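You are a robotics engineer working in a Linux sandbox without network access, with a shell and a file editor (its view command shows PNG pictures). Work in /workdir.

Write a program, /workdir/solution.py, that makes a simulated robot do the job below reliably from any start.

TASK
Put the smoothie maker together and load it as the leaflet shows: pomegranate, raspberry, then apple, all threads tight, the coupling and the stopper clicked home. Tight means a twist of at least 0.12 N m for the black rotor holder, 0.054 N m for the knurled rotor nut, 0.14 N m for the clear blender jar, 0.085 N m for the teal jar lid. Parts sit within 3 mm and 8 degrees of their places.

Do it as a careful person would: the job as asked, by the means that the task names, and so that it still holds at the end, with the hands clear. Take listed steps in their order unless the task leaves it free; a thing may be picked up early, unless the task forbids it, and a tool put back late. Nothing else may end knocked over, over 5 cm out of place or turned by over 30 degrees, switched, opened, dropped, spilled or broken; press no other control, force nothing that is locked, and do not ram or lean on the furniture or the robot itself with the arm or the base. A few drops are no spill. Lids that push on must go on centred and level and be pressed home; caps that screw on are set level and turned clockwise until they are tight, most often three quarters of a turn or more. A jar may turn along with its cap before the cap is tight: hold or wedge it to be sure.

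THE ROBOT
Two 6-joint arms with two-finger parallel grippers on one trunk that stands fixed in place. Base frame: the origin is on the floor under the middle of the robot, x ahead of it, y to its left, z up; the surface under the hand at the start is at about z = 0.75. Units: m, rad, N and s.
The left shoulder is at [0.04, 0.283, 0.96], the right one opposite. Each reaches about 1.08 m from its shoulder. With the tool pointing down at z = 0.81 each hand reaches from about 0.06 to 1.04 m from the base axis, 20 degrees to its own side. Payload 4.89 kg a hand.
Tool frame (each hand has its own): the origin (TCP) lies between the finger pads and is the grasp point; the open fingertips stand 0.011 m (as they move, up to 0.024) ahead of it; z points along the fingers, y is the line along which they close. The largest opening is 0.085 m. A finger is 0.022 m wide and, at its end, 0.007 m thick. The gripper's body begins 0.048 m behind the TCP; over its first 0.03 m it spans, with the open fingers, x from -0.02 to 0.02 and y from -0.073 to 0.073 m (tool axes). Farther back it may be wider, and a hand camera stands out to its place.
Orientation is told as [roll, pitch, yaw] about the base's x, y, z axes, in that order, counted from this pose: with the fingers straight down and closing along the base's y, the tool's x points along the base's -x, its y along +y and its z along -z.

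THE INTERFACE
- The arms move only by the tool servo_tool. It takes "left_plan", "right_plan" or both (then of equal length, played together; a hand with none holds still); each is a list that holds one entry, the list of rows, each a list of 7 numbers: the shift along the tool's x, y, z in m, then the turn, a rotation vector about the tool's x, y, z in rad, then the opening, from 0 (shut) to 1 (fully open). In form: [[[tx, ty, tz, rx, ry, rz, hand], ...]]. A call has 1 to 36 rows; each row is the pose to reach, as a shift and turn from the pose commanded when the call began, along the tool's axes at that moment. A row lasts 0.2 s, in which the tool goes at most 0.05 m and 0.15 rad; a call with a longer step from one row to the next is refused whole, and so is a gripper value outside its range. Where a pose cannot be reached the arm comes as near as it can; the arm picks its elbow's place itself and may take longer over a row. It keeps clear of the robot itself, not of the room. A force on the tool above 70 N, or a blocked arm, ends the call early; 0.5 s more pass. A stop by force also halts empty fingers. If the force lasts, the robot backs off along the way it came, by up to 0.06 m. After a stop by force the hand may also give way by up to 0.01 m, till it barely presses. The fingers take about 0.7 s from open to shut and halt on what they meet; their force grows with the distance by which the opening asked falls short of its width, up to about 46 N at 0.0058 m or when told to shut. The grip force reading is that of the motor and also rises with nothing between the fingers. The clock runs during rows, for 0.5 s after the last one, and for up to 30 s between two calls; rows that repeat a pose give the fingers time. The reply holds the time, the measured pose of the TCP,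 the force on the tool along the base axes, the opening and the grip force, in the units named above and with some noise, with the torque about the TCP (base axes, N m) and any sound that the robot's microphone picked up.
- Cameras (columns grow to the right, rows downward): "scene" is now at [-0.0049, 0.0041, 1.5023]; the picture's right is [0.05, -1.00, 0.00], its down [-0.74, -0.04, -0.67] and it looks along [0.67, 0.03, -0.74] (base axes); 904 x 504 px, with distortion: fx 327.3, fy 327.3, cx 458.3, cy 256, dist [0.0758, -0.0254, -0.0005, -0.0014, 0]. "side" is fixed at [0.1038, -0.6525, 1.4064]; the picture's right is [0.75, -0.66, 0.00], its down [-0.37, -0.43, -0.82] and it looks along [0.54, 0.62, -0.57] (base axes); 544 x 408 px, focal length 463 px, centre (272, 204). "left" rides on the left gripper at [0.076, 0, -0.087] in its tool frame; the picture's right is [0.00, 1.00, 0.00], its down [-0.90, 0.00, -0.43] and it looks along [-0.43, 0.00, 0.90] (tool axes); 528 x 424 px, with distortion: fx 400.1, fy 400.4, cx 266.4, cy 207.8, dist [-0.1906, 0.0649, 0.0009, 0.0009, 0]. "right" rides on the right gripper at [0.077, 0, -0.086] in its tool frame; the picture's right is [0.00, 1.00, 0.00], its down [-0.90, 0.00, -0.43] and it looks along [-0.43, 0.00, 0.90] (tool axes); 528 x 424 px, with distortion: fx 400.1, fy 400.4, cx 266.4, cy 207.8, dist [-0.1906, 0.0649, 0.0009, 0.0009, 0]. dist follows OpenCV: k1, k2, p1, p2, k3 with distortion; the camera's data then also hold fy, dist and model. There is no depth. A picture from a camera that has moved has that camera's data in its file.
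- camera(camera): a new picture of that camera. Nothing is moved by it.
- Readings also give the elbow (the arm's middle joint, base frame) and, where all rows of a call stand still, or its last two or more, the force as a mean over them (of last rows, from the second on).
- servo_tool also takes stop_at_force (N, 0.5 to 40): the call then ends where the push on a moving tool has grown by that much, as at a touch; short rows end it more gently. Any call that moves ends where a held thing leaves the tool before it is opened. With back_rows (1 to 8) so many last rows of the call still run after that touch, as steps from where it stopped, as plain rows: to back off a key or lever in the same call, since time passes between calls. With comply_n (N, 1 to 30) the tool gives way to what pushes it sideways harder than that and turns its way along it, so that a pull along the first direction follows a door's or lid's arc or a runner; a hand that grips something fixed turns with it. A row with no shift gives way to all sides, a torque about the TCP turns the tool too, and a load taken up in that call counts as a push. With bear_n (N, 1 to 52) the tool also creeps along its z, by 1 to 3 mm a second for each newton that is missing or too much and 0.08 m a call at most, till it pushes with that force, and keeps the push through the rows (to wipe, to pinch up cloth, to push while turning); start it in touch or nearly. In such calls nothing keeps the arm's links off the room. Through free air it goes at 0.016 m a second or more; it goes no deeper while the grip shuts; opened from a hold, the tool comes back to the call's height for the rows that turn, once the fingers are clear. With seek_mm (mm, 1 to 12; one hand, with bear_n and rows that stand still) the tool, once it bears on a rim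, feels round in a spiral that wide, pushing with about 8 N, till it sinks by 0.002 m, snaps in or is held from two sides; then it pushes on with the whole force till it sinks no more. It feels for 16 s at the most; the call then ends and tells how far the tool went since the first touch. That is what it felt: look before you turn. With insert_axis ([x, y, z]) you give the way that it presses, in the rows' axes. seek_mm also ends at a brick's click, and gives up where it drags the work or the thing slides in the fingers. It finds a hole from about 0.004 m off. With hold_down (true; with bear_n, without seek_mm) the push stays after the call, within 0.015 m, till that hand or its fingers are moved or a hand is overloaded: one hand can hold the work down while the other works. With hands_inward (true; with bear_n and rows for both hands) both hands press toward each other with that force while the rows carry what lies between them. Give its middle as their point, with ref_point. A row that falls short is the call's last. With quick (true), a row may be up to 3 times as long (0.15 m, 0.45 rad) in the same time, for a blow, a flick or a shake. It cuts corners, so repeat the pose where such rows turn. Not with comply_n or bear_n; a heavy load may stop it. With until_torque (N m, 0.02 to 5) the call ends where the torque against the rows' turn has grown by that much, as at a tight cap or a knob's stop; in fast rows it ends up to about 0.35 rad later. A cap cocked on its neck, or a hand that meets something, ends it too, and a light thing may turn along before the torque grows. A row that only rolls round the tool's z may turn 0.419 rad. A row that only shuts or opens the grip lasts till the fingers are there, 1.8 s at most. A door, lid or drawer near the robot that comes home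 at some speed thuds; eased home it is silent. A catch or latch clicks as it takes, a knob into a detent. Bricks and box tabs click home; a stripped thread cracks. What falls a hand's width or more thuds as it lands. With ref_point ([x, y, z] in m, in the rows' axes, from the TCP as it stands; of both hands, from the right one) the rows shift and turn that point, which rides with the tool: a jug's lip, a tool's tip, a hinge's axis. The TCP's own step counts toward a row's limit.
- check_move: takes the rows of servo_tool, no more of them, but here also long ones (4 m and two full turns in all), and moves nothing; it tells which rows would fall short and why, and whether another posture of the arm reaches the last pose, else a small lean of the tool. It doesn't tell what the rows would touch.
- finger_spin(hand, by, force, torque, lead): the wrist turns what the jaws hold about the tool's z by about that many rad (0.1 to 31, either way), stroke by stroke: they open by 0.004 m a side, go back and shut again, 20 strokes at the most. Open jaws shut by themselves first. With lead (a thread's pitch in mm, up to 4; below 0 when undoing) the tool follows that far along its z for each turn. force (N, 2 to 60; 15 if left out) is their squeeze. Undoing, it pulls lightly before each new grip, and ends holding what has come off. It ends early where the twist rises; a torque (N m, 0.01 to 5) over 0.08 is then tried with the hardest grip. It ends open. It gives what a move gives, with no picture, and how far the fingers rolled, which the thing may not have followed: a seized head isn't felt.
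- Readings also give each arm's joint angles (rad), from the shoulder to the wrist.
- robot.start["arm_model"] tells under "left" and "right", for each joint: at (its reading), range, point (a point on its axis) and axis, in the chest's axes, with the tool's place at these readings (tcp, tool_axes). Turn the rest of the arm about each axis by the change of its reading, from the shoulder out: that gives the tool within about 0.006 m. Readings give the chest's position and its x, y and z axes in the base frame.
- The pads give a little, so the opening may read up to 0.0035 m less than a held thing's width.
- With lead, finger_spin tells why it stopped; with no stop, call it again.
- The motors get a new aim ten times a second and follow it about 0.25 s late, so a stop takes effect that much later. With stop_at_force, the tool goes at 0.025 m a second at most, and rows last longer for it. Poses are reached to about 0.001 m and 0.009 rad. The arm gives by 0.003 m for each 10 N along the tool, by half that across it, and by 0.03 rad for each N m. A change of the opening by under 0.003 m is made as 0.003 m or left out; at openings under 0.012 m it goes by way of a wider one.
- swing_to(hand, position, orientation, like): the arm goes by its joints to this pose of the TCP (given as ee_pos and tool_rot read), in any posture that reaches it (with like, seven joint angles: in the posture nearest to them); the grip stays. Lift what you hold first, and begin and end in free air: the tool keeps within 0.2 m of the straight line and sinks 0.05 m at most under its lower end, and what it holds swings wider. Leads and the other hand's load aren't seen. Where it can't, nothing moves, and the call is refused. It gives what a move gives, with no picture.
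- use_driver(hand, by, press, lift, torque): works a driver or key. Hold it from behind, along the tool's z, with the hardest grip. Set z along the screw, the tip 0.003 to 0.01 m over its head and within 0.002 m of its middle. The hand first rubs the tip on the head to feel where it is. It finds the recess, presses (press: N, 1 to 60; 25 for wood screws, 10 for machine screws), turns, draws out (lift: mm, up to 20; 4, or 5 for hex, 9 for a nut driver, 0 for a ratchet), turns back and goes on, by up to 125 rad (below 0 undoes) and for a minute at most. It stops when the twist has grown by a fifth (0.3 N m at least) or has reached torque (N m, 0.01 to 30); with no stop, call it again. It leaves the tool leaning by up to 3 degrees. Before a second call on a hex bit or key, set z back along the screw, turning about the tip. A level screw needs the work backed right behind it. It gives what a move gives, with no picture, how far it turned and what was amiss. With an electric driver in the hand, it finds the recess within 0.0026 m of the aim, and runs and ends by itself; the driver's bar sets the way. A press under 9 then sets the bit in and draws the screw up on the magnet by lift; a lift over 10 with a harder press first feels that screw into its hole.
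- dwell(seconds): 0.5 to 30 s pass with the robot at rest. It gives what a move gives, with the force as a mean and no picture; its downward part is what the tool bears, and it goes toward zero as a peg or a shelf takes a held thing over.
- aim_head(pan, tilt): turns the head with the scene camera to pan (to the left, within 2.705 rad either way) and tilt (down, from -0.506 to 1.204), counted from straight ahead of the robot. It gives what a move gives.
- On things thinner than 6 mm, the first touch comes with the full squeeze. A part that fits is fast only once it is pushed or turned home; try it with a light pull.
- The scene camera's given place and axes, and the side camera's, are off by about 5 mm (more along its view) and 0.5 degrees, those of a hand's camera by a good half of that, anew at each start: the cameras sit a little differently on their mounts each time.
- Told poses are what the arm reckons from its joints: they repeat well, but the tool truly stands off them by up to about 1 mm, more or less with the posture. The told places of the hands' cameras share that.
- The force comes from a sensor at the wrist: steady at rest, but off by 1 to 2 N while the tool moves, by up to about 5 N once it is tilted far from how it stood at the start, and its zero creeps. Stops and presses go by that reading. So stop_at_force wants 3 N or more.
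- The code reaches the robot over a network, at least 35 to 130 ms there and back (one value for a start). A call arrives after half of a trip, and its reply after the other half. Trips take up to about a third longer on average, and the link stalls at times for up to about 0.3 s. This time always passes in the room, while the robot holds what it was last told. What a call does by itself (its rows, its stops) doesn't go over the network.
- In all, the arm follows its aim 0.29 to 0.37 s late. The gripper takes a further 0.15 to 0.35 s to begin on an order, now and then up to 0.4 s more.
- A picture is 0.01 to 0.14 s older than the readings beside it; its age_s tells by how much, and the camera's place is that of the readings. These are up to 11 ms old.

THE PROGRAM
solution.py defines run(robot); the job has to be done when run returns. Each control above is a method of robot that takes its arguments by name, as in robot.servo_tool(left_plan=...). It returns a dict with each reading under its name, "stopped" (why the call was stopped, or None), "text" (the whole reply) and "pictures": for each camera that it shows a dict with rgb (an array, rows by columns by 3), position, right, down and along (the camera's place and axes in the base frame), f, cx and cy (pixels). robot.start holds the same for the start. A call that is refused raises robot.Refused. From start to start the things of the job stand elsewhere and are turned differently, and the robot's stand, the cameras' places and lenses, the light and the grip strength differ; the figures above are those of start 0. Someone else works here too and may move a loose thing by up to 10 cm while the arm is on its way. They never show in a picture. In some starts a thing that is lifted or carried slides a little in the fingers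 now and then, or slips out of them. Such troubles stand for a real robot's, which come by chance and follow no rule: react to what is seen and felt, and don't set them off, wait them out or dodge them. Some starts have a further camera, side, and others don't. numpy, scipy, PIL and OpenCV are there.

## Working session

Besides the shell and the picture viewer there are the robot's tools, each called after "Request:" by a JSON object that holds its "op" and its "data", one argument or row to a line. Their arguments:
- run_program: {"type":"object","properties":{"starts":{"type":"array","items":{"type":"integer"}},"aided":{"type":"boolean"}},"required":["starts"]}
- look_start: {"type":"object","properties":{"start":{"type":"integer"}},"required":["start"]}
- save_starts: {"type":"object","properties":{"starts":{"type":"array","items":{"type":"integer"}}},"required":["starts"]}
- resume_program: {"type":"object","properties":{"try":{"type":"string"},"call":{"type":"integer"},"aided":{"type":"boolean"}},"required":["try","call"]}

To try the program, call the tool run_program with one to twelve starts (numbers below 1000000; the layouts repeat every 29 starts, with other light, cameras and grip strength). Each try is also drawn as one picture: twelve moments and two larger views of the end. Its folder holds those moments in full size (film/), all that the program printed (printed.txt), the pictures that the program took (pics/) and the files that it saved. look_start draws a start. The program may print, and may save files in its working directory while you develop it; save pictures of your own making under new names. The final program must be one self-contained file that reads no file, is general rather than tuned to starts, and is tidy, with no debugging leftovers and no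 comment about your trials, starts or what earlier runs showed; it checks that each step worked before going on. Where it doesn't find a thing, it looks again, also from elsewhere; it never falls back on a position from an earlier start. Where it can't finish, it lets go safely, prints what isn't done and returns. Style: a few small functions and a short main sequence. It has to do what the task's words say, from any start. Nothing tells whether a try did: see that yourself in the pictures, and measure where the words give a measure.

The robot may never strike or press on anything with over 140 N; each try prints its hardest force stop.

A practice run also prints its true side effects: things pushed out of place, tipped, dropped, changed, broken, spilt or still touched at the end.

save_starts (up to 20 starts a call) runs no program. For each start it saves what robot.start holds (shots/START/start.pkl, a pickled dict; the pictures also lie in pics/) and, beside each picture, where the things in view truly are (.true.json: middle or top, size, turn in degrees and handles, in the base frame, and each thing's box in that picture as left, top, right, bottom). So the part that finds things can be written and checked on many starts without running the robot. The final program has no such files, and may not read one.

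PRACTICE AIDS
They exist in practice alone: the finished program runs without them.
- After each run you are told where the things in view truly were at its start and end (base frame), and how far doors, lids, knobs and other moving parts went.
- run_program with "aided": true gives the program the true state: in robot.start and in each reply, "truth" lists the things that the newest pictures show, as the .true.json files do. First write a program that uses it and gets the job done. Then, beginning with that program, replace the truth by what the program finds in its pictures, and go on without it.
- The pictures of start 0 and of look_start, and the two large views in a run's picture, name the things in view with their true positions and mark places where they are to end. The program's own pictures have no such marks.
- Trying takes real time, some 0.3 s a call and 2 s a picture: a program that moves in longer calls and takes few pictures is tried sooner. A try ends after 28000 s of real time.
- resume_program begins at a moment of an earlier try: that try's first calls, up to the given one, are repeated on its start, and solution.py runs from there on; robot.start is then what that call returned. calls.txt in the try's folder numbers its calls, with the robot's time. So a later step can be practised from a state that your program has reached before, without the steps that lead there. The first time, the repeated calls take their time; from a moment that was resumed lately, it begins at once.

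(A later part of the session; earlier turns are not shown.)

```bash
cd /workdir; cat dev/kin.py dev/see.py
```

```text
import collections
import copy
import itertools

import cv2
import numpy as np
from scipy import ndimage, optimize
from scipy.spatial.transform import Rotation

UP = np.array([0.0, 0.0, 1.0])
TABLE = 0.75
DOWN = np.diag([-1.0, 1.0, -1.0])
EYE = np.array([0.076, 0.0, -0.087])
GAZE = np.array([-0.30, 0.0, 0.954])


def unit(v):
    return v / np.linalg.norm(v)


def turn(rotvec):
    return Rotation.from_rotvec(rotvec).as_matrix()


def swing(a, b):
    """The shortest rotation that takes direction a to direction b."""
    normal = np.cross(a, b)
    return turn(normal * np.arctan2(np.linalg.norm(normal), a @ b) / max(np.linalg.norm(normal), 1e-9))


def upright(yaw):
    return turn(UP * yaw) @ DOWN


class Arm:
    def __init__(self, robot, side):
        self.robot, self.side, self.reading = robot, side, robot.start
        self.sign = 1 if side == "left" else -1
        self.shoulder = np.array([0.06, 0.42 * self.sign, 0.96])
        self.opening = 0.085

    def read(self, name):
        return np.array(self.reading[f"{self.side}_{name}"])

    def pose(self):
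        return self.read("ee_pos"), Rotation.from_euler("xyz", self.read("tool_rot")).as_matrix() @ DOWN

    def posture(self, p, R):
        """Shoulder pan, wrist pitch, wrist yaw and wrist roll; and the corners of the arm from the flange to the forearm."""
        wrist = p - 0.242 * R[:, 2]
        x, y, _ = wrist - self.shoulder
        pan = np.arctan2(y, x) + np.arcsin(0.134 * self.sign / max(np.hypot(x, y), 0.14))
        ahead, across = np.array([[np.cos(pan), np.sin(pan), 0], [-np.sin(pan), np.cos(pan), 0]])
        pitch = np.arctan2(R[:, 2] @ ahead, -R[2, 2])
        link = np.cos(pitch) * ahead + np.sin(pitch) * UP
        angles = np.array([pan, pitch, np.arcsin(R[:, 2] @ across), np.arctan2(-R[:, 1] @ link, -R[:, 0] @ link)])
        return angles, np.array([p - 0.17 * R[:, 2], wrist, wrist - 0.1 * link, wrist - 0.1 * link + 0.134 * self.sign * across])

    def roll(self, p, R):
        return self.posture(p, R)[0][3]

    def reaches(self, p, R):
        angles, corners = self.posture(p, R)
        return 0.33 < np.linalg.norm(corners[3] - self.shoulder) < 0.808 and all(np.abs(angles[1:]) < [1.2, 1.0, 2.95])

    def links(self, p, R):
        corners = self.posture(p, R)[1]
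        return np.vstack([np.linspace(corners[:3], corners[1:], 3).reshape(-1, 3), np.linspace(corners[3], self.shoulder, 9)[1:4]])

    @staticmethod
    def attitude(angles):
        pan, pitch, yaw, roll = angles
        return Rotation.from_euler("ZYX", [pan, -pitch, yaw]).as_matrix() @ upright(roll)

    def between(self, start, goal, step=0.04):
        """Poses along a straight line, with the wrist turning the way that its joints allow."""
        a, b = self.posture(*start)[0], self.posture(*goal)[0]
        n = int(max(np.linalg.norm(goal[0] - start[0]) / step, np.abs(b - a).sum() / 0.13)) + 1
        return [(start[0] + (goal[0] - start[0]) * k, self.attitude(a + (b - a) * k)) for k in np.arange(1, n + 1) / n]

    def rows(self, rows, **options):
        plan = [[float(x) for x in (*row, self.opening / 0.085)] for row in rows]
        self.reading = self.robot.servo_tool(**{f"{self.side}_plan": [plan]}, **options)
        return self.reading["stopped"]

    def follow(self, poses, **options):
        for i in range(0, len(poses), 30):
            p0, R0 = self.pose()
            rows = [(*R0.T @ (p - p0), *Rotation.from_matrix(R0.T @ R).as_rotvec()) for p, R in poses[i:i + 30]]
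            if self.rows(rows, **options):
                return self.reading["stopped"]

    def line(self, p, R=None, step=0.04, **options):
        start = self.pose()
        return self.follow(self.between(start, (p, start[1] if R is None else R), step), **options)

    def grip(self, opening):
        if self.opening != min(opening, 0.085):
            self.opening = min(opening, 0.085)
            self.rows([np.zeros(6)])


def gazes(eye, target):
    """Tool poses that put the hand's camera at eye with the target clear of the fingers."""
    for yaw in np.arange(0, 6.28, 0.26):
        R = swing(-UP, unit(target - eye)) @ upright(yaw) @ swing(GAZE, UP)
        yield eye - R @ EYE, R
from kin import *
#---
# Middle and half-width of each colour as (brightness, redness, yellowness), relative to the table's wood.
COLOURS = {
    "wood": ((-0.1, 0.0, 0.0), (1.0, 0.05, 0.13)),
    "timber": ((-0.2, 0.0, 0.08), (1.1, 0.06, 0.2)),
    "neutral": ((0.1, 0.0, -0.25), (0.9, 0.12, 0.12)),
    "white": ((0.4, 0.0, -0.24), (0.55, 0.12, 0.11)),
    "steel": ((-0.4, 0.0, -0.27), (0.6, 0.1, 0.12)),
    "black": ((-1.3, 0.0, -0.29), (0.85, 0.15, 0.17)),
    "glass": ((0.0, -0.1, -0.13), (0.8, 0.07, 0.14)),
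    "orange": ((-0.4, 0.13, 0.65), (1.0, 0.3, 0.36)),
    "teal": ((-0.3, -0.8, -0.23), (1.2, 0.55, 0.25)),
    "pink": ((-0.4, 1.15, -0.52), (0.7, 0.65, 0.3)),
    "red": ((-1.1, 0.95, -0.33), (0.65, 0.6, 0.25)),
    "cream": ((0.1, -0.1, 0.03), (0.7, 0.06, 0.2)),
}
# Radius and height of the round edges by which a fitted part shows where the machine's axis is.
RIMS = {"holder": [(0.008, 0.038), (0.025, 0.038), (0.0294, 0.025)], "ring": [(0.0294, 0.005), (0.025, 0.0135), (0.008, 0.0135)],
        "jar": [(0.0294, 0.122), (0.0255, 0.122)], "lid": [(0.0295, 0.021), (0.0095, 0.021)]}


def drum(radius, low, high):
    angle = np.arange(32) * np.pi / 16
    return np.array([(radius * np.cos(a), radius * np.sin(a), z) for a in angle for z in (low, high)])


def block(x, y, low, high):
    return np.array(list(itertools.product((-x, x), (-y, y), (low, high))))


def housing():
    corners = drum(0.026, 0.0, 0.064)
    return corners + np.sign(corners.round(6)) * [1, 1, 0] * (0.029 - 0.09 * corners[:, 2:])


class Part:
    """A thing on the table: convex pieces of known colour, and where its middle is and how it lies."""

    def __init__(self, name, pieces, top=None, turns=1, floors=(0.0,), apart=False):
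        corners = np.vstack([points for _, points in pieces])
        self.name, self.turns, self.floors, self.apart = name, turns, floors, apart
        self.radius, self.height = corners[:, 1].max(), corners[:, 2].max()
        self.pieces, self.top = ([(colour, points - UP * self.height / 2) for colour, points in p] for p in (pieces, top or pieces))
        self.score, self.middle, self.axes = 0.0, None, np.eye(3)

    def solids(self):
        return [points @ self.axes.T + self.middle for colour, points in self.pieces if colour]

    def moved(self, middle, axes):
        twin = copy.copy(self)
        twin.middle, twin.axes = middle, axes
        return twin

    def heading(self):
        x, y, _ = self.axes[:, 2 if self.lies() else 0]
        return np.arctan2(y, x)

    def corners(self):
        return np.vstack([points for _, points in self.pieces])

    def lies(self):
        return self.axes[2, 2] < 0.7

    def foot(self):
        return self.middle[2] - (self.radius if self.lies() else self.height / 2)

    def rests(self, lying):
        """The attitudes and the heights of the middle in which it can come to rest."""
        if lying:
            return [turn(UP * k * np.pi / 12) @ turn([0, np.pi / 2, 0]) for k in range(24)], [TABLE + self.radius]
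        return [turn(UP * k * np.pi / 12) for k in range(self.turns)], [TABLE + floor + self.height / 2 for floor in self.floors]


def kit():
    puck, plate = drum(0.023, 0, 0.026), (0.0, 0.007)
    return {part.name: part for part in [
        Part("base", [("neutral", housing()), ("neutral", drum(0.035, 0.06, 0.076))], turns=6),
        Part("coupling", [("orange", drum(0.0102, 0, 0.014))]),
        Part("holder", [("black", drum(0.0294, 0, 0.025)), ("black", drum(0.024, 0, 0.038)), ("black", drum(0.002, 0, 0.055))]),
        Part("ring", [("pink", drum(0.0294, 0, 0.005)), (None, drum(0.0228, 0.003, 0.003))], floors=(0.016, 0.0)),
        Part("rotor", [("steel", drum(0.0065, 0, 0.01)), ("steel", block(0.02, 0.002, 0.003, 0.007)),
                       ("steel", block(0.002, 0.02, 0.003, 0.007))], turns=6, floors=(0.016, 0.0), apart=True),
        Part("nut", [("steel", drum(0.0104, 0, 0.012))], apart=True),
        Part("jar", [("teal", drum(0.0294, 0, 0.014)), ("glass", drum(0.0285, 0.014, 0.122))],
             top=[("white", drum(0.0294, 0.118, 0.122)), (None, drum(0.0255, 0.121, 0.121))]),
        Part("pomegranate", [("red", puck)], floors=plate),
        Part("raspberry", [("pink", puck)], floors=plate),
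        Part("apple", [("cream", puck)], floors=plate),
        Part("lid", [("teal", drum(0.0255, 0, 0.007)), ("teal", drum(0.0295, 0.007, 0.021))]),
        Part("stopper", [("white", drum(0.0095, 0, 0.007)), ("white", drum(0.0125, 0.007, 0.018))], apart=True),
        Part("plate", [("white", block(0.12, 0.0425, 0, 0.007))], turns=12),
        Part("board", [("timber", block(0.088, 0.04, 0, 0.007))]),
    ]}


class Eye:
    """What is learnt about a hand's camera: how it sits on its mount, and how the table looks in it."""

    def __init__(self):
        self.mount, self.wood = np.zeros(6), np.zeros(3)

    def balance(self, views):
        tones = np.vstack([view.tones[::4, ::4].reshape(-1, 3) for view in views])
        self.wood = np.median(tones[(np.abs(tones - [5.0, 0.0, 0.32]) < [1.0, 0.15, 0.2]).all(1)], axis=0)


class View:
    def __init__(self, picture, eye):
        self.eye, self.lens = eye, picture
        self.position = np.array(picture["position"])
        self.axes = np.array([picture["right"], picture["down"], picture["along"]])
        r, g, b = cv2.split(np.log(cv2.GaussianBlur(picture["rgb"].astype(np.float32), (0, 0), 0.8) + 8))
        self.tones = np.dstack([(r + g + b) / 3, r - g - 0.6 * (g - b), g - b])

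    def project(self, points):
        q = (points - self.position) @ self.axes.T @ turn(self.eye.mount[3:]) - self.eye.mount[:3]
        xy = np.clip(q[..., :2] / np.maximum(q[..., 2:], 1e-3), -1.2, 1.2)
        k1, k2, p1, p2 = self.lens["dist"][:4]
        r2 = (xy ** 2).sum(-1, keepdims=True)
        xy = xy * (1 + k1 * r2 + k2 * r2 ** 2 + 2 * xy @ [[p2], [p1]]) + r2 * [p2, p1]
        return xy * [self.lens["f"], self.lens["fy"]] + [self.lens["cx"], self.lens["cy"]]

    def shows(self, pixels, margin=0):
        """Whether these pixels lie in the picture and clear of the open fingers."""
        rows, columns = self.tones.shape[:2]
        aside = np.abs(pixels[..., 0] - columns / 2) + margin
        low = pixels[..., 1] + margin
        return (aside < columns / 2) & (pixels[..., 1] > margin) & (low < np.where(aside < 125, rows, 270))

    def likeness(self, colour, window=np.s_[:]):
        middle, width = np.float32(COLOURS[colour])
        off = (((self.tones[window] - np.float32(self.eye.wood) - middle) / width) ** 2).sum(-1)
        return 1 / (1 + off ** 3)

    def grain(self):
        """The run of the edges at each pixel, whichever of their sides is the brighter."""
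        x, y = (cv2.Sobel(self.tones, -1, *order) for order in ((1, 0), (0, 1)))
        return np.dstack([(x * x - y * y).sum(-1), (2 * x * y).sum(-1)]) / ((x * x + y * y).sum(-1, keepdims=True) + 0.06)

    def drift(self, later, pixels):
        """By how many pixels the edges round these pixels have shifted in a later picture."""
        mask = np.zeros(self.tones.shape[:2], np.float32)
        for pixel in np.int32(pixels).tolist():
            cv2.circle(mask, pixel, 7, 1, -1)
        score = cv2.matchTemplate(later.grain(), (self.grain() * mask[..., None])[40:-40, 40:-40], cv2.TM_CCORR)
        return np.linalg.norm(np.subtract(np.unravel_index(score.argmax(), score.shape), 40))

    def stencils(self, pieces, centre):
        """The outline of the pieces per colour, about their centre: positive inside, negative just outside."""
        pieces = [(colour, self.project(points + centre) - self.project(centre)) for colour, points in pieces]
        band = int(1.6 / np.linalg.norm(centre - self.position)) + 2
        half = int(min(max(np.abs(outline).max() for _, outline in pieces), 250)) + band + 2
        masks = {colour: np.zeros((2 * half + 1,) * 2, np.uint8) for colour, _ in pieces if colour}
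        for colour, outline in pieces:
            fill(masks[colour or pieces[0][0]], outline + half, 255 if colour else 0)
        for colour, mask in masks.items():
            inside = np.float32(mask) / 255
            around = grow(inside, band) - inside
            yield colour, cv2.GaussianBlur(inside / max(inside.sum(), 1) - around / max(around.sum(), 1), (0, 0), 1.2)

    def agreement(self, part, spots, axes, typical):
        """How well the picture shows the part with its middle at each spot, and whether it could show it."""
        facing = axes[:, 2] @ unit(self.position - typical) > 0.7
        pieces = [(colour, points @ axes.T) for colour, points in (part.top if facing else part.pieces)]
        rise = UP * pieces[0][1][:, 2].mean()
        pixels = self.project(spots + rise)
        seen = self.shows(pixels, min(250 * part.radius / np.linalg.norm(typical - self.position), 30))
        if not seen.any():
            return np.zeros(seen.shape), seen
        stencils = list(self.stencils([(colour, points - rise) for colour, points in pieces], typical + rise))
        half = len(stencils[0][1]) // 2 + 2
        left, top, right, bottom = np.int32([*np.maximum(pixels[seen].min(0) - half, 0), *pixels[seen].max(0) + half])
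        window = np.s_[top:bottom, left:right]
        score = np.mean([cv2.filter2D(self.likeness(colour, window), -1, stencil) for colour, stencil in stencils], 0)
        if part.apart and typical[2] < TABLE + 0.025:
            score = np.sqrt(score.clip(0) * cv2.filter2D(self.likeness("timber", window), -1, -stencils[0][1]).clip(0))
        return sample(score, pixels - [left, top]) * seen, seen


def fill(image, points, value):
    smooth = cv2.LINE_AA if image.dtype == np.uint8 else cv2.LINE_8
    return cv2.fillConvexPoly(image, cv2.convexHull(np.int32(np.round(points * 16))), value, smooth, 4)


def grow(image, radius, how=cv2.MORPH_DILATE):
    return cv2.morphologyEx(image, how, cv2.getStructuringElement(cv2.MORPH_ELLIPSE, (2 * radius + 1,) * 2))


def sample(image, pixels):
    return ndimage.map_coordinates(image, [pixels[..., 1], pixels[..., 0]], order=1)


def lattice(middle, reach, step):
    x, y = (np.arange(-r, r + step / 2, step) for r in np.broadcast_to(reach, 2))
    return middle + np.stack(np.meshgrid(x, y, 0.0, indexing="ij"), -1)[:, :, 0]


def evidence(part, views, spots, axes, typical=None):
    """The mean agreement of the views that could show the part; what few of many views cover counts less."""
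    scores, seen = zip(*(view.agreement(part, spots, axes, np.append(view.position[:2], spots[0, 0, 2]) if typical is None else typical)
                         for view in views))
    return np.sum(scores, 0) / (np.sum(seen, 0) + (0.4 if len(views) > 4 else 1e-6))


def best(found):
    return max(found, key=lambda option: option[0])


def fit(part, views, guess, attitudes, reach=0.012):
    """The best score, middle and axes of the part near a guess."""
    spots = lattice(guess, reach, reach / 40)
    scores = [evidence(part, views, spots, axes, guess) for axes in attitudes]
    return best((score.max(), spots.reshape(-1, 3)[score.argmax()], axes) for score, axes in zip(scores, attitudes))


def refine(part, views, guess, axes):
    """As fit, and with the turn about the vertical found to a degree or two where that matters."""
    score, guess, axes = fit(part, views, guess, [axes])
    for step in (0.09, 0.03) if part.turns > 1 or axes[2, 2] < 0.7 else ():
        score, guess, axes = fit(part, views, guess, [turn(UP * k * step) @ axes for k in (-1, 0, 1)], 0.008)
    return score, guess, axes


def trace(part, view, guess):
    """The middle near a guess at which the part's round edges lie best on the edges in the picture."""
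    spots, outward, score = lattice(guess, 0.01, 0.0004).reshape(-1, 1, 3), drum(1, 0, 0)[::2], 0
    for radius, z in RIMS[part.name]:
        circles = (spots + outward * (radius + gap) + UP * (z - part.height / 2) for gap in (-0.0005, 0.0005))
        inner, outer = (cv2.remap(view.tones, np.float32(view.project(circle)), None, cv2.INTER_LINEAR) for circle in circles)
        score += np.tanh(np.linalg.norm(outer - inner, axis=-1) / 0.25).mean(-1)
    note("trace", part.name, "%.2f" % (score.max() / len(RIMS[part.name])), mm(spots[score.argmax(), 0] - guess), err(part, spots[score.argmax(), 0]))  #dev
    return spots[score.argmax(), 0]


def search(part, views, lying, taken=(), around=None):
    """The best score, middle and axes of the part around a place, or anywhere on the table, away from the things taken."""
    attitudes, heights = part.rests(lying)
    found = []
    for z in heights if around is None else around[2:]:
        spots = lattice(np.array([0.75, 0.0, z]), (0.45, 0.55), 0.004) if around is None else lattice(around, 0.12, 0.003)
        score = np.max([evidence(part, views, spots, axes) for axes in attitudes[::2]], 0)
        for other in taken:
            score[np.linalg.norm((spots - other.middle)[..., :2], axis=-1) < other.radius + 0.008] = 0
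        peaks = np.flatnonzero(score == ndimage.maximum_filter(score, 13))
        found += [fit(part, views, guess, attitudes) for guess in spots.reshape(-1, 3)[peaks[np.argsort(-score.flat[peaks])[:3]]]]
    return refine(part, views, *best(found)[1:])


def calibrate(eyes, sightings):
    """Finds how the cameras sit on their mounts from (part, views) pairs: all views must put a part in one place."""
    marks = []
    for k, (part, views) in enumerate(sightings):
        for view in views:
            score, middle, _ = fit(part, [view], part.middle, [part.axes], 0.016)
            marks += [(k, view, view.project(middle))] * int(score > 0.35)
    places = np.array([part.middle for part, _ in sightings])
    loose = np.array([[0.05, 0.05, 0.004 if len(part.floors) > 1 else 0.0003] for part, _ in sightings])
    spread = np.concatenate([np.tile(np.repeat([0.003, 0.006], 3), len(eyes)), loose.ravel()])

    def misses(x):
        values = x * spread
        for eye, mount in zip(eyes, values[:6 * len(eyes)].reshape(-1, 6)):
            eye.mount = mount
        shifted = places + values[6 * len(eyes):].reshape(-1, 3)
        return np.concatenate([x] + [(view.project(shifted[k]) - pixel) / 0.7 for k, view, pixel in marks])

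    misses(optimize.least_squares(misses, np.zeros(len(spread)), loss="soft_l1").x)
```

```bash
cd /workdir; cat dev/bench.py dev/hand.py dev/plan.py dev/scene.py
```

```text
from see import *
#---
CELL = 0.002
SPOTS = lattice(np.array([0.7, 0.0, TABLE]), (0.6, 0.8), CELL)


def cells(points):
    """Column and row in the map for each point."""
    return (points[..., 1::-1] - SPOTS[0, 0, 1::-1]) / CELL


def beneath(image, points):
    column, row = np.moveaxis(np.int32(cells(points).round()), -1, 0)
    return image[..., row.clip(0, SPOTS.shape[0] - 1), column.clip(0, SPOTS.shape[1] - 1)]


def stamp(heights, things):
    heights = heights.copy()
    for solid in sorted((solid for thing in things for solid in thing.solids()), key=lambda solid: solid[:, 2].max()):
        np.maximum(heights, fill(np.zeros_like(heights), cells(solid), solid[:, 2].max() - TABLE), out=heights)
    return heights


def chart(views, things):
    """Where the table's top is, and how high everything stands on it that is no part of the job."""
    bare, odd, white = np.zeros((3, *SPOTS.shape[:2]), bool)
    for view in views:
        pixels = view.project(SPOTS)
        known = np.zeros(view.tones.shape[:2], np.float32)
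        for solid in (solid for thing in things for solid in thing.solids()):
            fill(known, view.project(solid), 1)
        seen = view.shows(pixels, 2)
        unknown = seen & (sample(grow(known, 5), pixels) < 0.5)
        bare |= seen & (sample(view.likeness("wood"), pixels) > 0.5)
        white |= unknown & (sample(view.likeness("white"), pixels) > 0.5)
        odd |= unknown
    wood = grow(np.uint8(bare), 5, cv2.MORPH_OPEN)
    top = grow(fill(np.zeros(bare.shape, np.float32), np.argwhere(wood)[:, ::-1], 1), 6, cv2.MORPH_ERODE) > 0
    clutter = grow(grow(np.uint8(top & odd & ~bare), 2, cv2.MORPH_CLOSE), 4, cv2.MORPH_OPEN) > 0
    # Wide white things are the leaflets, which lean back from their front edges.
    sheets = grow(grow(np.uint8(clutter & white), 8, cv2.MORPH_CLOSE), 14, cv2.MORPH_OPEN)
    slope = np.zeros(bare.shape, np.float32)
    for row in range(1, len(slope)):
        slope[row] = (slope[row - 1] + 2 * CELL) * ((sheets[row] > 0) | (slope[row - 1] > 0) & (wood[row] == 0))
    return top, np.maximum(np.float32(0.085) * (clutter & (grow(slope, 4) == 0)), cv2.dilate(slope.clip(0, 0.28), np.ones((9, 15))))


class Room:
    """Tells how well the arm, and what it holds, keep off everything on the table."""

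    MARGINS = (0.002, 0.004, 0.008, 0.014)

    def __init__(self, heights):
        self.near = np.array([grow(heights + margin * (heights > 0.017), round(margin / CELL)) for margin in self.MARGINS])
        self.wide = cv2.dilate(heights, np.ones((51, 51)))

    def margin(self, arm, poses, shape):
        """How many of the margins the shape, given in the tool's axes, keeps in all poses; -1 where the arm can't go."""
        if not all(arm.reaches(*pose) for pose in poses):
            return -1
        links = np.vstack([arm.links(*pose) for pose in poses])
        if (links[:, 2] < TABLE + 0.065 + beneath(self.wide, links)).any():
            return -1
        points = np.vstack([shape @ R.T + p for p, R in poses])
        return int((points[:, 2] > TABLE + beneath(self.near, points)).all(1).sum())
from bench import *
#---
class Trouble(Exception):
    """A step did not go as it should."""


def fingertips(opening):
    """How far the fingertips stand ahead of the TCP."""
    return np.interp(opening, [0.02, 0.03, 0.046, 0.059, 0.07, 0.085], [0.0241, 0.0236, 0.0217, 0.019, 0.0162, 0.0109])


def gripper(*openings):
    """Points on the outside of the gripper and its camera, in the tool's axes."""
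    points = [*itertools.product(np.linspace(-0.055, 0.11, 12), (-0.02, 0.02), (-0.088, -0.125)),
              *itertools.product(np.linspace(0.06, 0.11, 4), (-0.02, 0.02), [-0.07]),
              *itertools.product((-0.02, 0.02), np.linspace(-0.04, 0.04, 6), [-0.048]), *drum(0.042, -0.078, -0.14)]
    for opening, back in itertools.product(openings, np.arange(0, 0.076, 0.0075)):
        wide = np.interp(back, [0.035, 0.06], [0.011, 0.02])
        out = opening / 2 + np.interp(back, [0, 0.012, 0.032, 0.05, 0.075], [0.007, 0.012, 0.016, 0.035, 0.066 - 0.38 * opening])
        points += itertools.product(np.linspace(-wide, wide, 4), (-out, -opening / 2, opening / 2, out), [fingertips(opening) - back])
    return np.array(points)


class Hand(Arm):
    """An arm that knows its camera and its load, and finds its way through the room."""

    def __init__(self, robot, side):
        super().__init__(robot, side)
        self.eye, self.load, self.offset, self.axes, self.sight = Eye(), None, np.zeros(3), np.eye(3), None
        self.rest = np.array([0.32, 0.62 * self.sign, 1.12]), upright(0)

    def shape(self):
        if self.load is None:
            return gripper(self.opening)
        return np.vstack([gripper(self.read("gripper_width")), self.load.corners() @ self.axes.T + self.offset])

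    def holding(self, middle, axes):
        """The tool's pose that gives the load this place."""
        R = axes @ self.axes.T
        return middle - R @ self.offset, R

    def snap(self):
        return View(self.robot.camera(camera=self.side)["pictures"][self.side], self.eye)

    def take_up(self, part, p):
        """Notes how the part lies in the fingers, which have shut on it at p, and how it looks there."""
        p, R = np.append(p[:2], self.pose()[0][2]), self.pose()[1]
        self.load, self.offset, self.axes = part, R.T @ (part.middle - p), R.T @ part.axes
        view, points = self.snap(), part.corners() @ self.axes.T + self.offset
        clear = np.abs(np.abs(points[:, 1]) - self.read("gripper_width") / 2 - 0.004) > 0.007
        self.sight, part.middle = (view, view.project(points[clear] @ R.T + p)), None

    def slid(self):
        view, pixels = self.sight
        drift = view.drift(self.snap(), pixels)
        held(self, "held %.1f" % drift)  #dev
        return drift > 5

    def go(self, p, R=None, **options):
        if self.line(p, R, **options):
            raise Trouble(f"the {self.side} hand was stopped: {self.reading['stopped']}")

    def raised(self, p, R, height):
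        """The pose at another height, drawn toward the shoulder as far as the reach asks."""
        poses = [(np.append((p + (self.shoulder - p) * k)[:2], height), R) for k in np.arange(0, 0.3, 0.01)]
        return next((pose for pose in poses if self.reaches(*pose)), poses[0])

    def travel(self, room, p, R):
        """Goes up, over and down, as low as leaves room all the way."""
        start, shape = self.pose(), self.shape()
        wanted = np.clip(min(room.margin(self, [pose], shape) for pose in (start, (p, R))), 0, 3)
        hang = -min((shape @ attitude[2]).min() for attitude in (start[1], R))
        for height in np.arange(max(start[0][2], p[2], TABLE + 0.065 + hang), 1.26, 0.025):
            corners = [self.raised(*start, height), self.raised(p, R, height), (p, R)]
            poses = [pose for leg in zip([start] + corners, corners) for pose in self.between(*leg, 0.015)]
            if room.margin(self, poses[1:], shape) >= wanted:
                for corner in corners[int(height < start[0][2] + 0.002):]:
                    self.go(*corner, step=0.02 if corner[0][2] < self.pose()[0][2] - 0.005 else 0.04)
                return
        raise Trouble(f"the {self.side} hand finds no way")

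    def look(self, room, target, distance, roll):
        """A picture of the target from as nearly above as the arm can manage, with about this roll of the wrist."""
        shape = gripper(self.opening, 0.085)
        for inward in np.arange(0, 2.0, 0.15):
            eye = target + distance * unit(UP + inward * unit((self.shoulder - target) * [1, 1, 0]))
            poses = [pose for pose in gazes(eye, target) if room.margin(self, [pose], shape) > 3]
            if poses:
                self.travel(room, *min(poses, key=lambda pose: abs(self.roll(*pose) - roll)))
                self.grip(0.085)
                return self.snap()
        raise Trouble(f"the {self.side} hand finds no place to look from")

    def touch(self, p, force=4):
        """Goes slowly to p and tells whether something was felt on the way."""
        stopped = self.line(p, step=0.003, stop_at_force=force)
        if stopped and "as much as was asked" not in stopped:
            raise Trouble(f"the {self.side} hand was stopped: {stopped}")
        return bool(stopped)
from hand import *
#---
# For each part, in the leaflet's order: its width in the grip and the height of the fingertips over its foot; the height of
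# its foot over the table when it is caught on a rim, when it has been set on in line, and when it is home; its twist.
Fit = collections.namedtuple("Fit", "width tips rim rest home twist", defaults=[None] * 4)
FITS = {
    "base": Fit(0.07, 0.065),
    "coupling": Fit(0.0204, 0.005, 0.074, 0.071, 0.066),
    "holder": Fit(0.0588, 0.014, 0.076, 0.069, 0.066, 0.18),
    "ring": Fit(0.006, 0.0015, 0.104, 0.103, 0.0905),
    "rotor": Fit(0.0264, 0.001, 0.1217, 0.104, 0.104),
    "nut": Fit(0.0209, 0.003, 0.1217, 0.119, 0.115, 0.079),
    "jar": Fit(0.0588, 0.097, 0.104, 0.101, 0.0955, 0.21),
    "pomegranate": Fit(0.046, 0.014, 0.2175, 0.2035, 0.127),
    "raspberry": Fit(0.046, 0.014, 0.2175, 0.2035, 0.153),
    "apple": Fit(0.046, 0.014, 0.2175, 0.2035, 0.179),
    "lid": Fit(0.059, 0.0095, 0.2175, 0.2145, 0.211, 0.125),
    "stopper": Fit(0.025, 0.009, 0.232, 0.227, 0.225),
}
ORDER = list(FITS)[1:]
SLACK, HOVER, REACH = 0.014, 0.05, 0.85
TILTS = [0.0] + [sign * tilt for tilt in (0.18, 0.34, 0.48, 0.62, 0.78) for sign in (1, -1)]
Plan = collections.namedtuple("Plan", "hand p R width margin put", defaults=[None] * 2)


def apart(a, b):
    return np.linalg.norm((a - b)[..., :2], axis=-1)


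def racked(part):
    return part.name == "ring" and part.foot() > TABLE + 0.012


def grasps(part, tilts):
    """Tool poses that have the standing part between the pads, with the width that it has there."""
    width, tips = FITS[part.name][:2]
    aside = (part.radius - width / 2) * (part.name == "ring")
    yaws = part.heading() + (np.arange(0.5, 4) * np.pi / 2 if part.name == "rotor" else np.arange(24) * np.pi / 12)
    for tilt, yaw in itertools.product(tilts, yaws):
        R = upright(yaw) @ turn([0, tilt, 0])
        corner = 0.011 * abs(np.sin(tilt))
        height = max(part.foot() + tips - corner, min(part.foot(), TABLE + 0.007) + 0.001 + corner)
        tip = np.append(part.middle[:2] + R[:2, 2] * 0.008, height) + R[:, 1] * aside
        yield tip - R[:, 2] * fingertips(width), R, width


def lying_grasps(part, tilts):
    """The same for a part that lies on its side: the hand may lean along it and roll round it."""
    width, axis = FITS[part.name].width, part.axes[:, 2]
    for tilt, roll, yaw in itertools.product(tilts, (0, 0.2, -0.2, 0.36, -0.36, 0.5, -0.5), (0, np.pi)):
        R = turn(axis * roll) @ upright(part.heading() + yaw) @ turn([0, tilt, 0])
        below = 0.011 * abs(R[2, 0]) + (width / 2 + SLACK) * abs(R[2, 1]) + 0.0015
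        depth = min(0.011, (part.radius - below) / -R[2, 2])
        tip = part.middle - axis * (R[:, 2] @ axis) * max(part.height / 2 - 0.025, 0) / 0.7 + R[:, 2] * depth
        if depth > 0.002:
            yield tip - R[:, 2] * fingertips(width), R, width


def rack_grasps(ring, _):
    """The same for the ring on its stand, whose boss leaves room inside the ring only for a corner of a fingertip."""
    for k, side, pitch in itertools.product(range(24), (1, -1), (0.4, -0.4)):
        out = side * upright(k * np.pi / 12)[:, 1]
        R = turn(np.cross(UP, out) * 0.35) @ turn(out * pitch) @ upright(k * np.pi / 12)
        corner = ring.middle + out * (ring.radius - 0.0033) - UP * 0.0015
        yield corner - R[:, 2] * fingertips(0) + R[:, 0] * np.copysign(0.01, R[2, 0]), R, 0.004


def way_in(p, R, lift=0.0):
    return [(p + UP * lift, R), (p + UP * 0.02, R), (p - R[:, 2] * HOVER / 2, R), (p - R[:, 2] * HOVER, R)]


def options(part, hands, room, tilts):
    """The ways to take the part that keep off everything else, the roomiest and most upright first."""
    found, shape = [], None
    kind = rack_grasps if racked(part) else lying_grasps if part.lies() else grasps
    for (p, R, width), hand in itertools.product(kind(part, tilts), hands):
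        shape = gripper(width, width + SLACK) if shape is None else shape
        margin = room.margin(hand, way_in(p, R), shape) if hand.reaches(p, R) else 0
        if margin > 0:
            cost = 2.5 * np.hypot(*R[:2, 2]) - min(margin, 3.3) + 0.05 * abs(hand.roll(p, R) - 1.5) + apart(p, hand.shoulder)
            found.append((cost, Plan(hand, p, R, width, margin)))
    return [plan for _, plan in sorted(found, key=lambda option: option[0])]


def rights(part, plan):
    """Whether the hand comes enough from the part's top for standing it on its foot."""
    return plan.R[:, 2] @ part.axes[:, 2] < -0.55


def placings(part, plan, room, spots):
    """Poses in which the hand can put the part down, on its foot where the grasp allows, and the part as it then is."""
    hand, stand = plan.hand, rights(part, plan)
    tips = gripper(plan.width, plan.width + SLACK)
    shape = np.vstack([tips, (part.corners() @ part.axes.T + part.middle - plan.p) @ plan.R])
    turns = [turn(UP * k * np.pi / 12) @ (swing(part.axes[:, 2], UP) if stand else np.eye(3)) for k in range(24)]
    wrist = hand.posture(plan.p, plan.R)[0] * [0, 1, 0, 1]
    for spot in spots:
        middle = spot + UP * (part.height / 2 if stand else part.radius)
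        poses = [(middle + Q @ (plan.p - part.middle), Q @ plan.R, part.moved(middle, Q @ part.axes)) for Q in turns
                 if stand or Q @ part.axes[:, 2] @ unit(hand.shoulder - middle) > 0.8]
        poses = [(p + UP * max(TABLE + 0.001 - (tips @ R[2] + p[2]).min(), 0), R, after) for p, R, after in poses]
        poses.sort(key=lambda pose: np.abs(hand.posture(*pose[:2])[0] - wrist) @ [0, 1, 2, 0.3])
        yield from itertools.islice((pose for pose in poses if room.margin(hand, way_in(*pose[:2], 0.008), shape) > 3), 1)
from plan import *
#---
PLAINEST = ("base", "coupling", "lid", "raspberry", "pomegranate", "apple", "ring", "holder", "stopper", "jar", "nut", "rotor")


class Scene:
    """What is known of the table: the parts, which of them are still to be fitted, and everything else on it."""

    def __init__(self, hands):
        self.hands, self.parts, self.todo = hands, kit(), list(ORDER)
        self.base, self.plate = self.parts["base"], self.parts["plate"]
        self.top, self.clutter, self.shifted, self.sightings, self.tuned = None, None, set(), [], False

    def loose(self):
        return [self.parts[name] for name in self.todo]

    def stack(self):
        return [self.base] + [self.parts[name] for name in ORDER if name not in self.todo]

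    def mark(self):
        """The topmost part of the machine by which its axis can be seen."""
        return [part for part in self.stack() if part.name in ("base", "coupling", *RIMS)][-1]

    def seat(self, part):
        return np.append(self.base.middle[:2], TABLE + FITS[part.name].home + part.height / 2)

    def heights(self, *without):
        return stamp(self.clutter, [part for part in self.parts.values() if part not in without and part.middle is not None])

    def room(self, *without):
        return Room(self.heights(*without))

    def fitters(self):
        """The hands that can stand upright over the whole smoothie maker."""
        return [hand for hand in self.hands if apart(hand.shoulder, self.base.middle) < REACH + 0.01]

    def over_edge(self, part):
        """How far the part's middle lies outside the plate's edge."""
        return (np.abs((part.middle - self.plate.middle) @ self.plate.axes) - self.plate.corners().max(0))[:2].max()

    def settle(self):
        """Puts the fitted parts on the base's axis, and the loose ones on what lies under them."""
        for part in self.stack()[1:]:
            part.middle = self.seat(part)
        for part in self.loose():
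            if part.middle is not None and (self.over_edge(part) < 0 or part.foot() < TABLE + 0.012):
                part.middle = part.middle + UP * (TABLE + self.plate.height * (self.over_edge(part) < 0) - part.foot())

    def acquaint(self, views):
        """Learns from the first pictures of the table how the cameras see it."""
        for hand in self.hands:
            hand.eye.balance([view for view in views if view.eye is hand.eye])
        for name in ("coupling", "lid", "raspberry", "pomegranate", "holder", "stopper"):
            self.sightings.append((self.parts[name].moved(*search(self.parts[name], views, False)[1:]), views))
        calibrate([hand.eye for hand in self.hands], self.sightings)

    def learn(self, views):
        """Finds everything in a set of pictures of the whole table: first where it was last seen, then anywhere."""
        if self.base.score:
            self.place(self.mark(), *search(self.mark(), views, False, around=self.mark().middle)[1:])
            self.base.axes = fit(self.base, views, self.base.middle, self.base.rests(False)[0], 0.002)[2]
        taken, sought = [self.base] * bool(self.base.score), []
        for part in (self.parts[name] for name in PLAINEST if name in self.todo or not self.base.score):
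            found = (0,) if part.middle is None else refine(part, views, part.middle, part.axes)
            note("again", part.name, "%.2f %.2f" % (part.score, found[0])) if part.score else None  #dev
            (taken if found[0] > 0.65 * part.score else sought).append(part)
        for part in sought:
            may_lie = part.name == "jar" or part.score > 0
            score, part.middle, part.axes = best(search(part, views, lying, taken) for lying in {False, may_lie})
            note("sought", part.name, "%.2f" % score, part.lies(), part.middle, err(part, part.middle), tilt(part)) if part.score else None  #dev
            if score < max(0.4 * part.score, 0.15):
                part.middle = None
                raise Trouble(f"the {part.name} is not to be seen")
            part.score = part.score or score
            taken.append(part)
        self.plate.score, self.plate.middle, self.plate.axes = search(self.plate, views, False)
        ring, rotor, board = (self.parts[name] for name in ("ring", "rotor", "board"))
        if board.middle is None:
            along = (rotor.middle - ring.middle) * [1, 1, 0]
            board.middle, board.axes = np.append((ring.middle + along / 2)[:2], TABLE + 0.0035), swing(np.eye(3)[0], unit(along))
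            ring.middle[2], rotor.middle[2] = (TABLE + part.floors[0] + part.height / 2 for part in (ring, rotor))
        self.settle()
        self.top, self.clutter = chart(views, self.parts.values())

    def place(self, part, middle, axes):
        part.middle, part.axes = middle, axes
        if part in self.stack():
            self.base.middle = np.append(middle[:2], self.base.middle[2])
        self.settle()

    def locate(self, part, view):
        """Finds the part again in a picture of the place where it was."""
        found = refine(part, [view], part.middle, part.axes)
        others = [other for other in [self.base, *self.loose()] if other.middle is not None and apart(other.middle, part.middle) > 0.005]
        farther = search(part, [view], part.lies(), others, part.middle)
        score, middle, axes = farther if farther[0] > found[0] + 0.1 else found
        note("locate", part.name, "was %.2f" % part.score, "near %.2f" % found[0], "far %.2f" % farther[0], err(part, middle), "moved", mm(middle - part.middle))  #dev
        if score < 0.45 * part.score:
            raise Trouble(f"the {part.name} is not where it was")
        self.place(part, trace(part, view, middle) if part in self.stack() and part.name in RIMS else middle, axes)

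    def fitting(self, part):
        """A way to take the part from straight above when its turn has come, or None if it has to be moved first."""
        if part.lies() or racked(part) or abs(self.over_edge(part)) < part.radius + 0.002:
            return None
        earlier = self.loose()[:self.todo.index(part.name)]
        heights = stamp(self.heights(part, *earlier), [other.moved(self.seat(other), np.eye(3)) for other in earlier])
        return next((plan for plan in options(part, self.fitters(), Room(heights), [0.0]) if plan.margin > 1), None)

    def spots(self, part):
        """Free places for the part, the best first."""
        space = ndimage.distance_transform_edt(self.top & (self.heights(part) == 0)) * CELL
        spots = lattice(np.array([0.6, 0.0, TABLE]), (0.22, 0.4), 0.02).reshape(-1, 3)
        spots = spots[np.min([apart(spots, hand.shoulder) for hand in self.fitters() or self.hands], 0) < 0.82]
        spots = spots[(beneath(space, spots) > part.radius + 0.015) & (apart(spots, self.base.middle) > 0.15)]
        return spots[np.argsort(0.03 * apart(spots, part.middle) - beneath(space, spots).clip(0, part.radius + 0.045))]

    def errand(self, part):
        """A way to take the part to a free place from which it can go on, or None."""
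        room, spots = self.room(part), self.spots(part)[:90:3]
        plans = options(part, self.hands, room, TILTS)
        for plan in sorted(plans, key=lambda plan: (plan.margin < 2, not rights(part, plan)))[:12]:
            for p, R, after in placings(part, plan, room, spots):
                if not after.lies() or any(rights(after, then) and then.margin > 2 for then in options(after, self.hands, room, TILTS)):
                    return plan._replace(put=(p, R))

    def next_errand(self, parts):
        """The part to move so that these can be fitted: one of them, or else one that stands in their way."""
        stuck = sorted((part for part in parts if not self.fitting(part)), key=lambda part: part.name == "jar")
        near = [part for part in self.loose() if part not in stuck and part.name not in self.shifted
                and any(apart(part.middle, other.middle) < 0.13 for other in stuck)]
        for least, candidates in ((2, stuck + near), (1, stuck)):
            for part in candidates:
                plan = self.errand(part)
                if plan and plan.margin >= least:
                    return part
        if stuck:
            raise Trouble(f"no way to take the {stuck[0].name}")
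```

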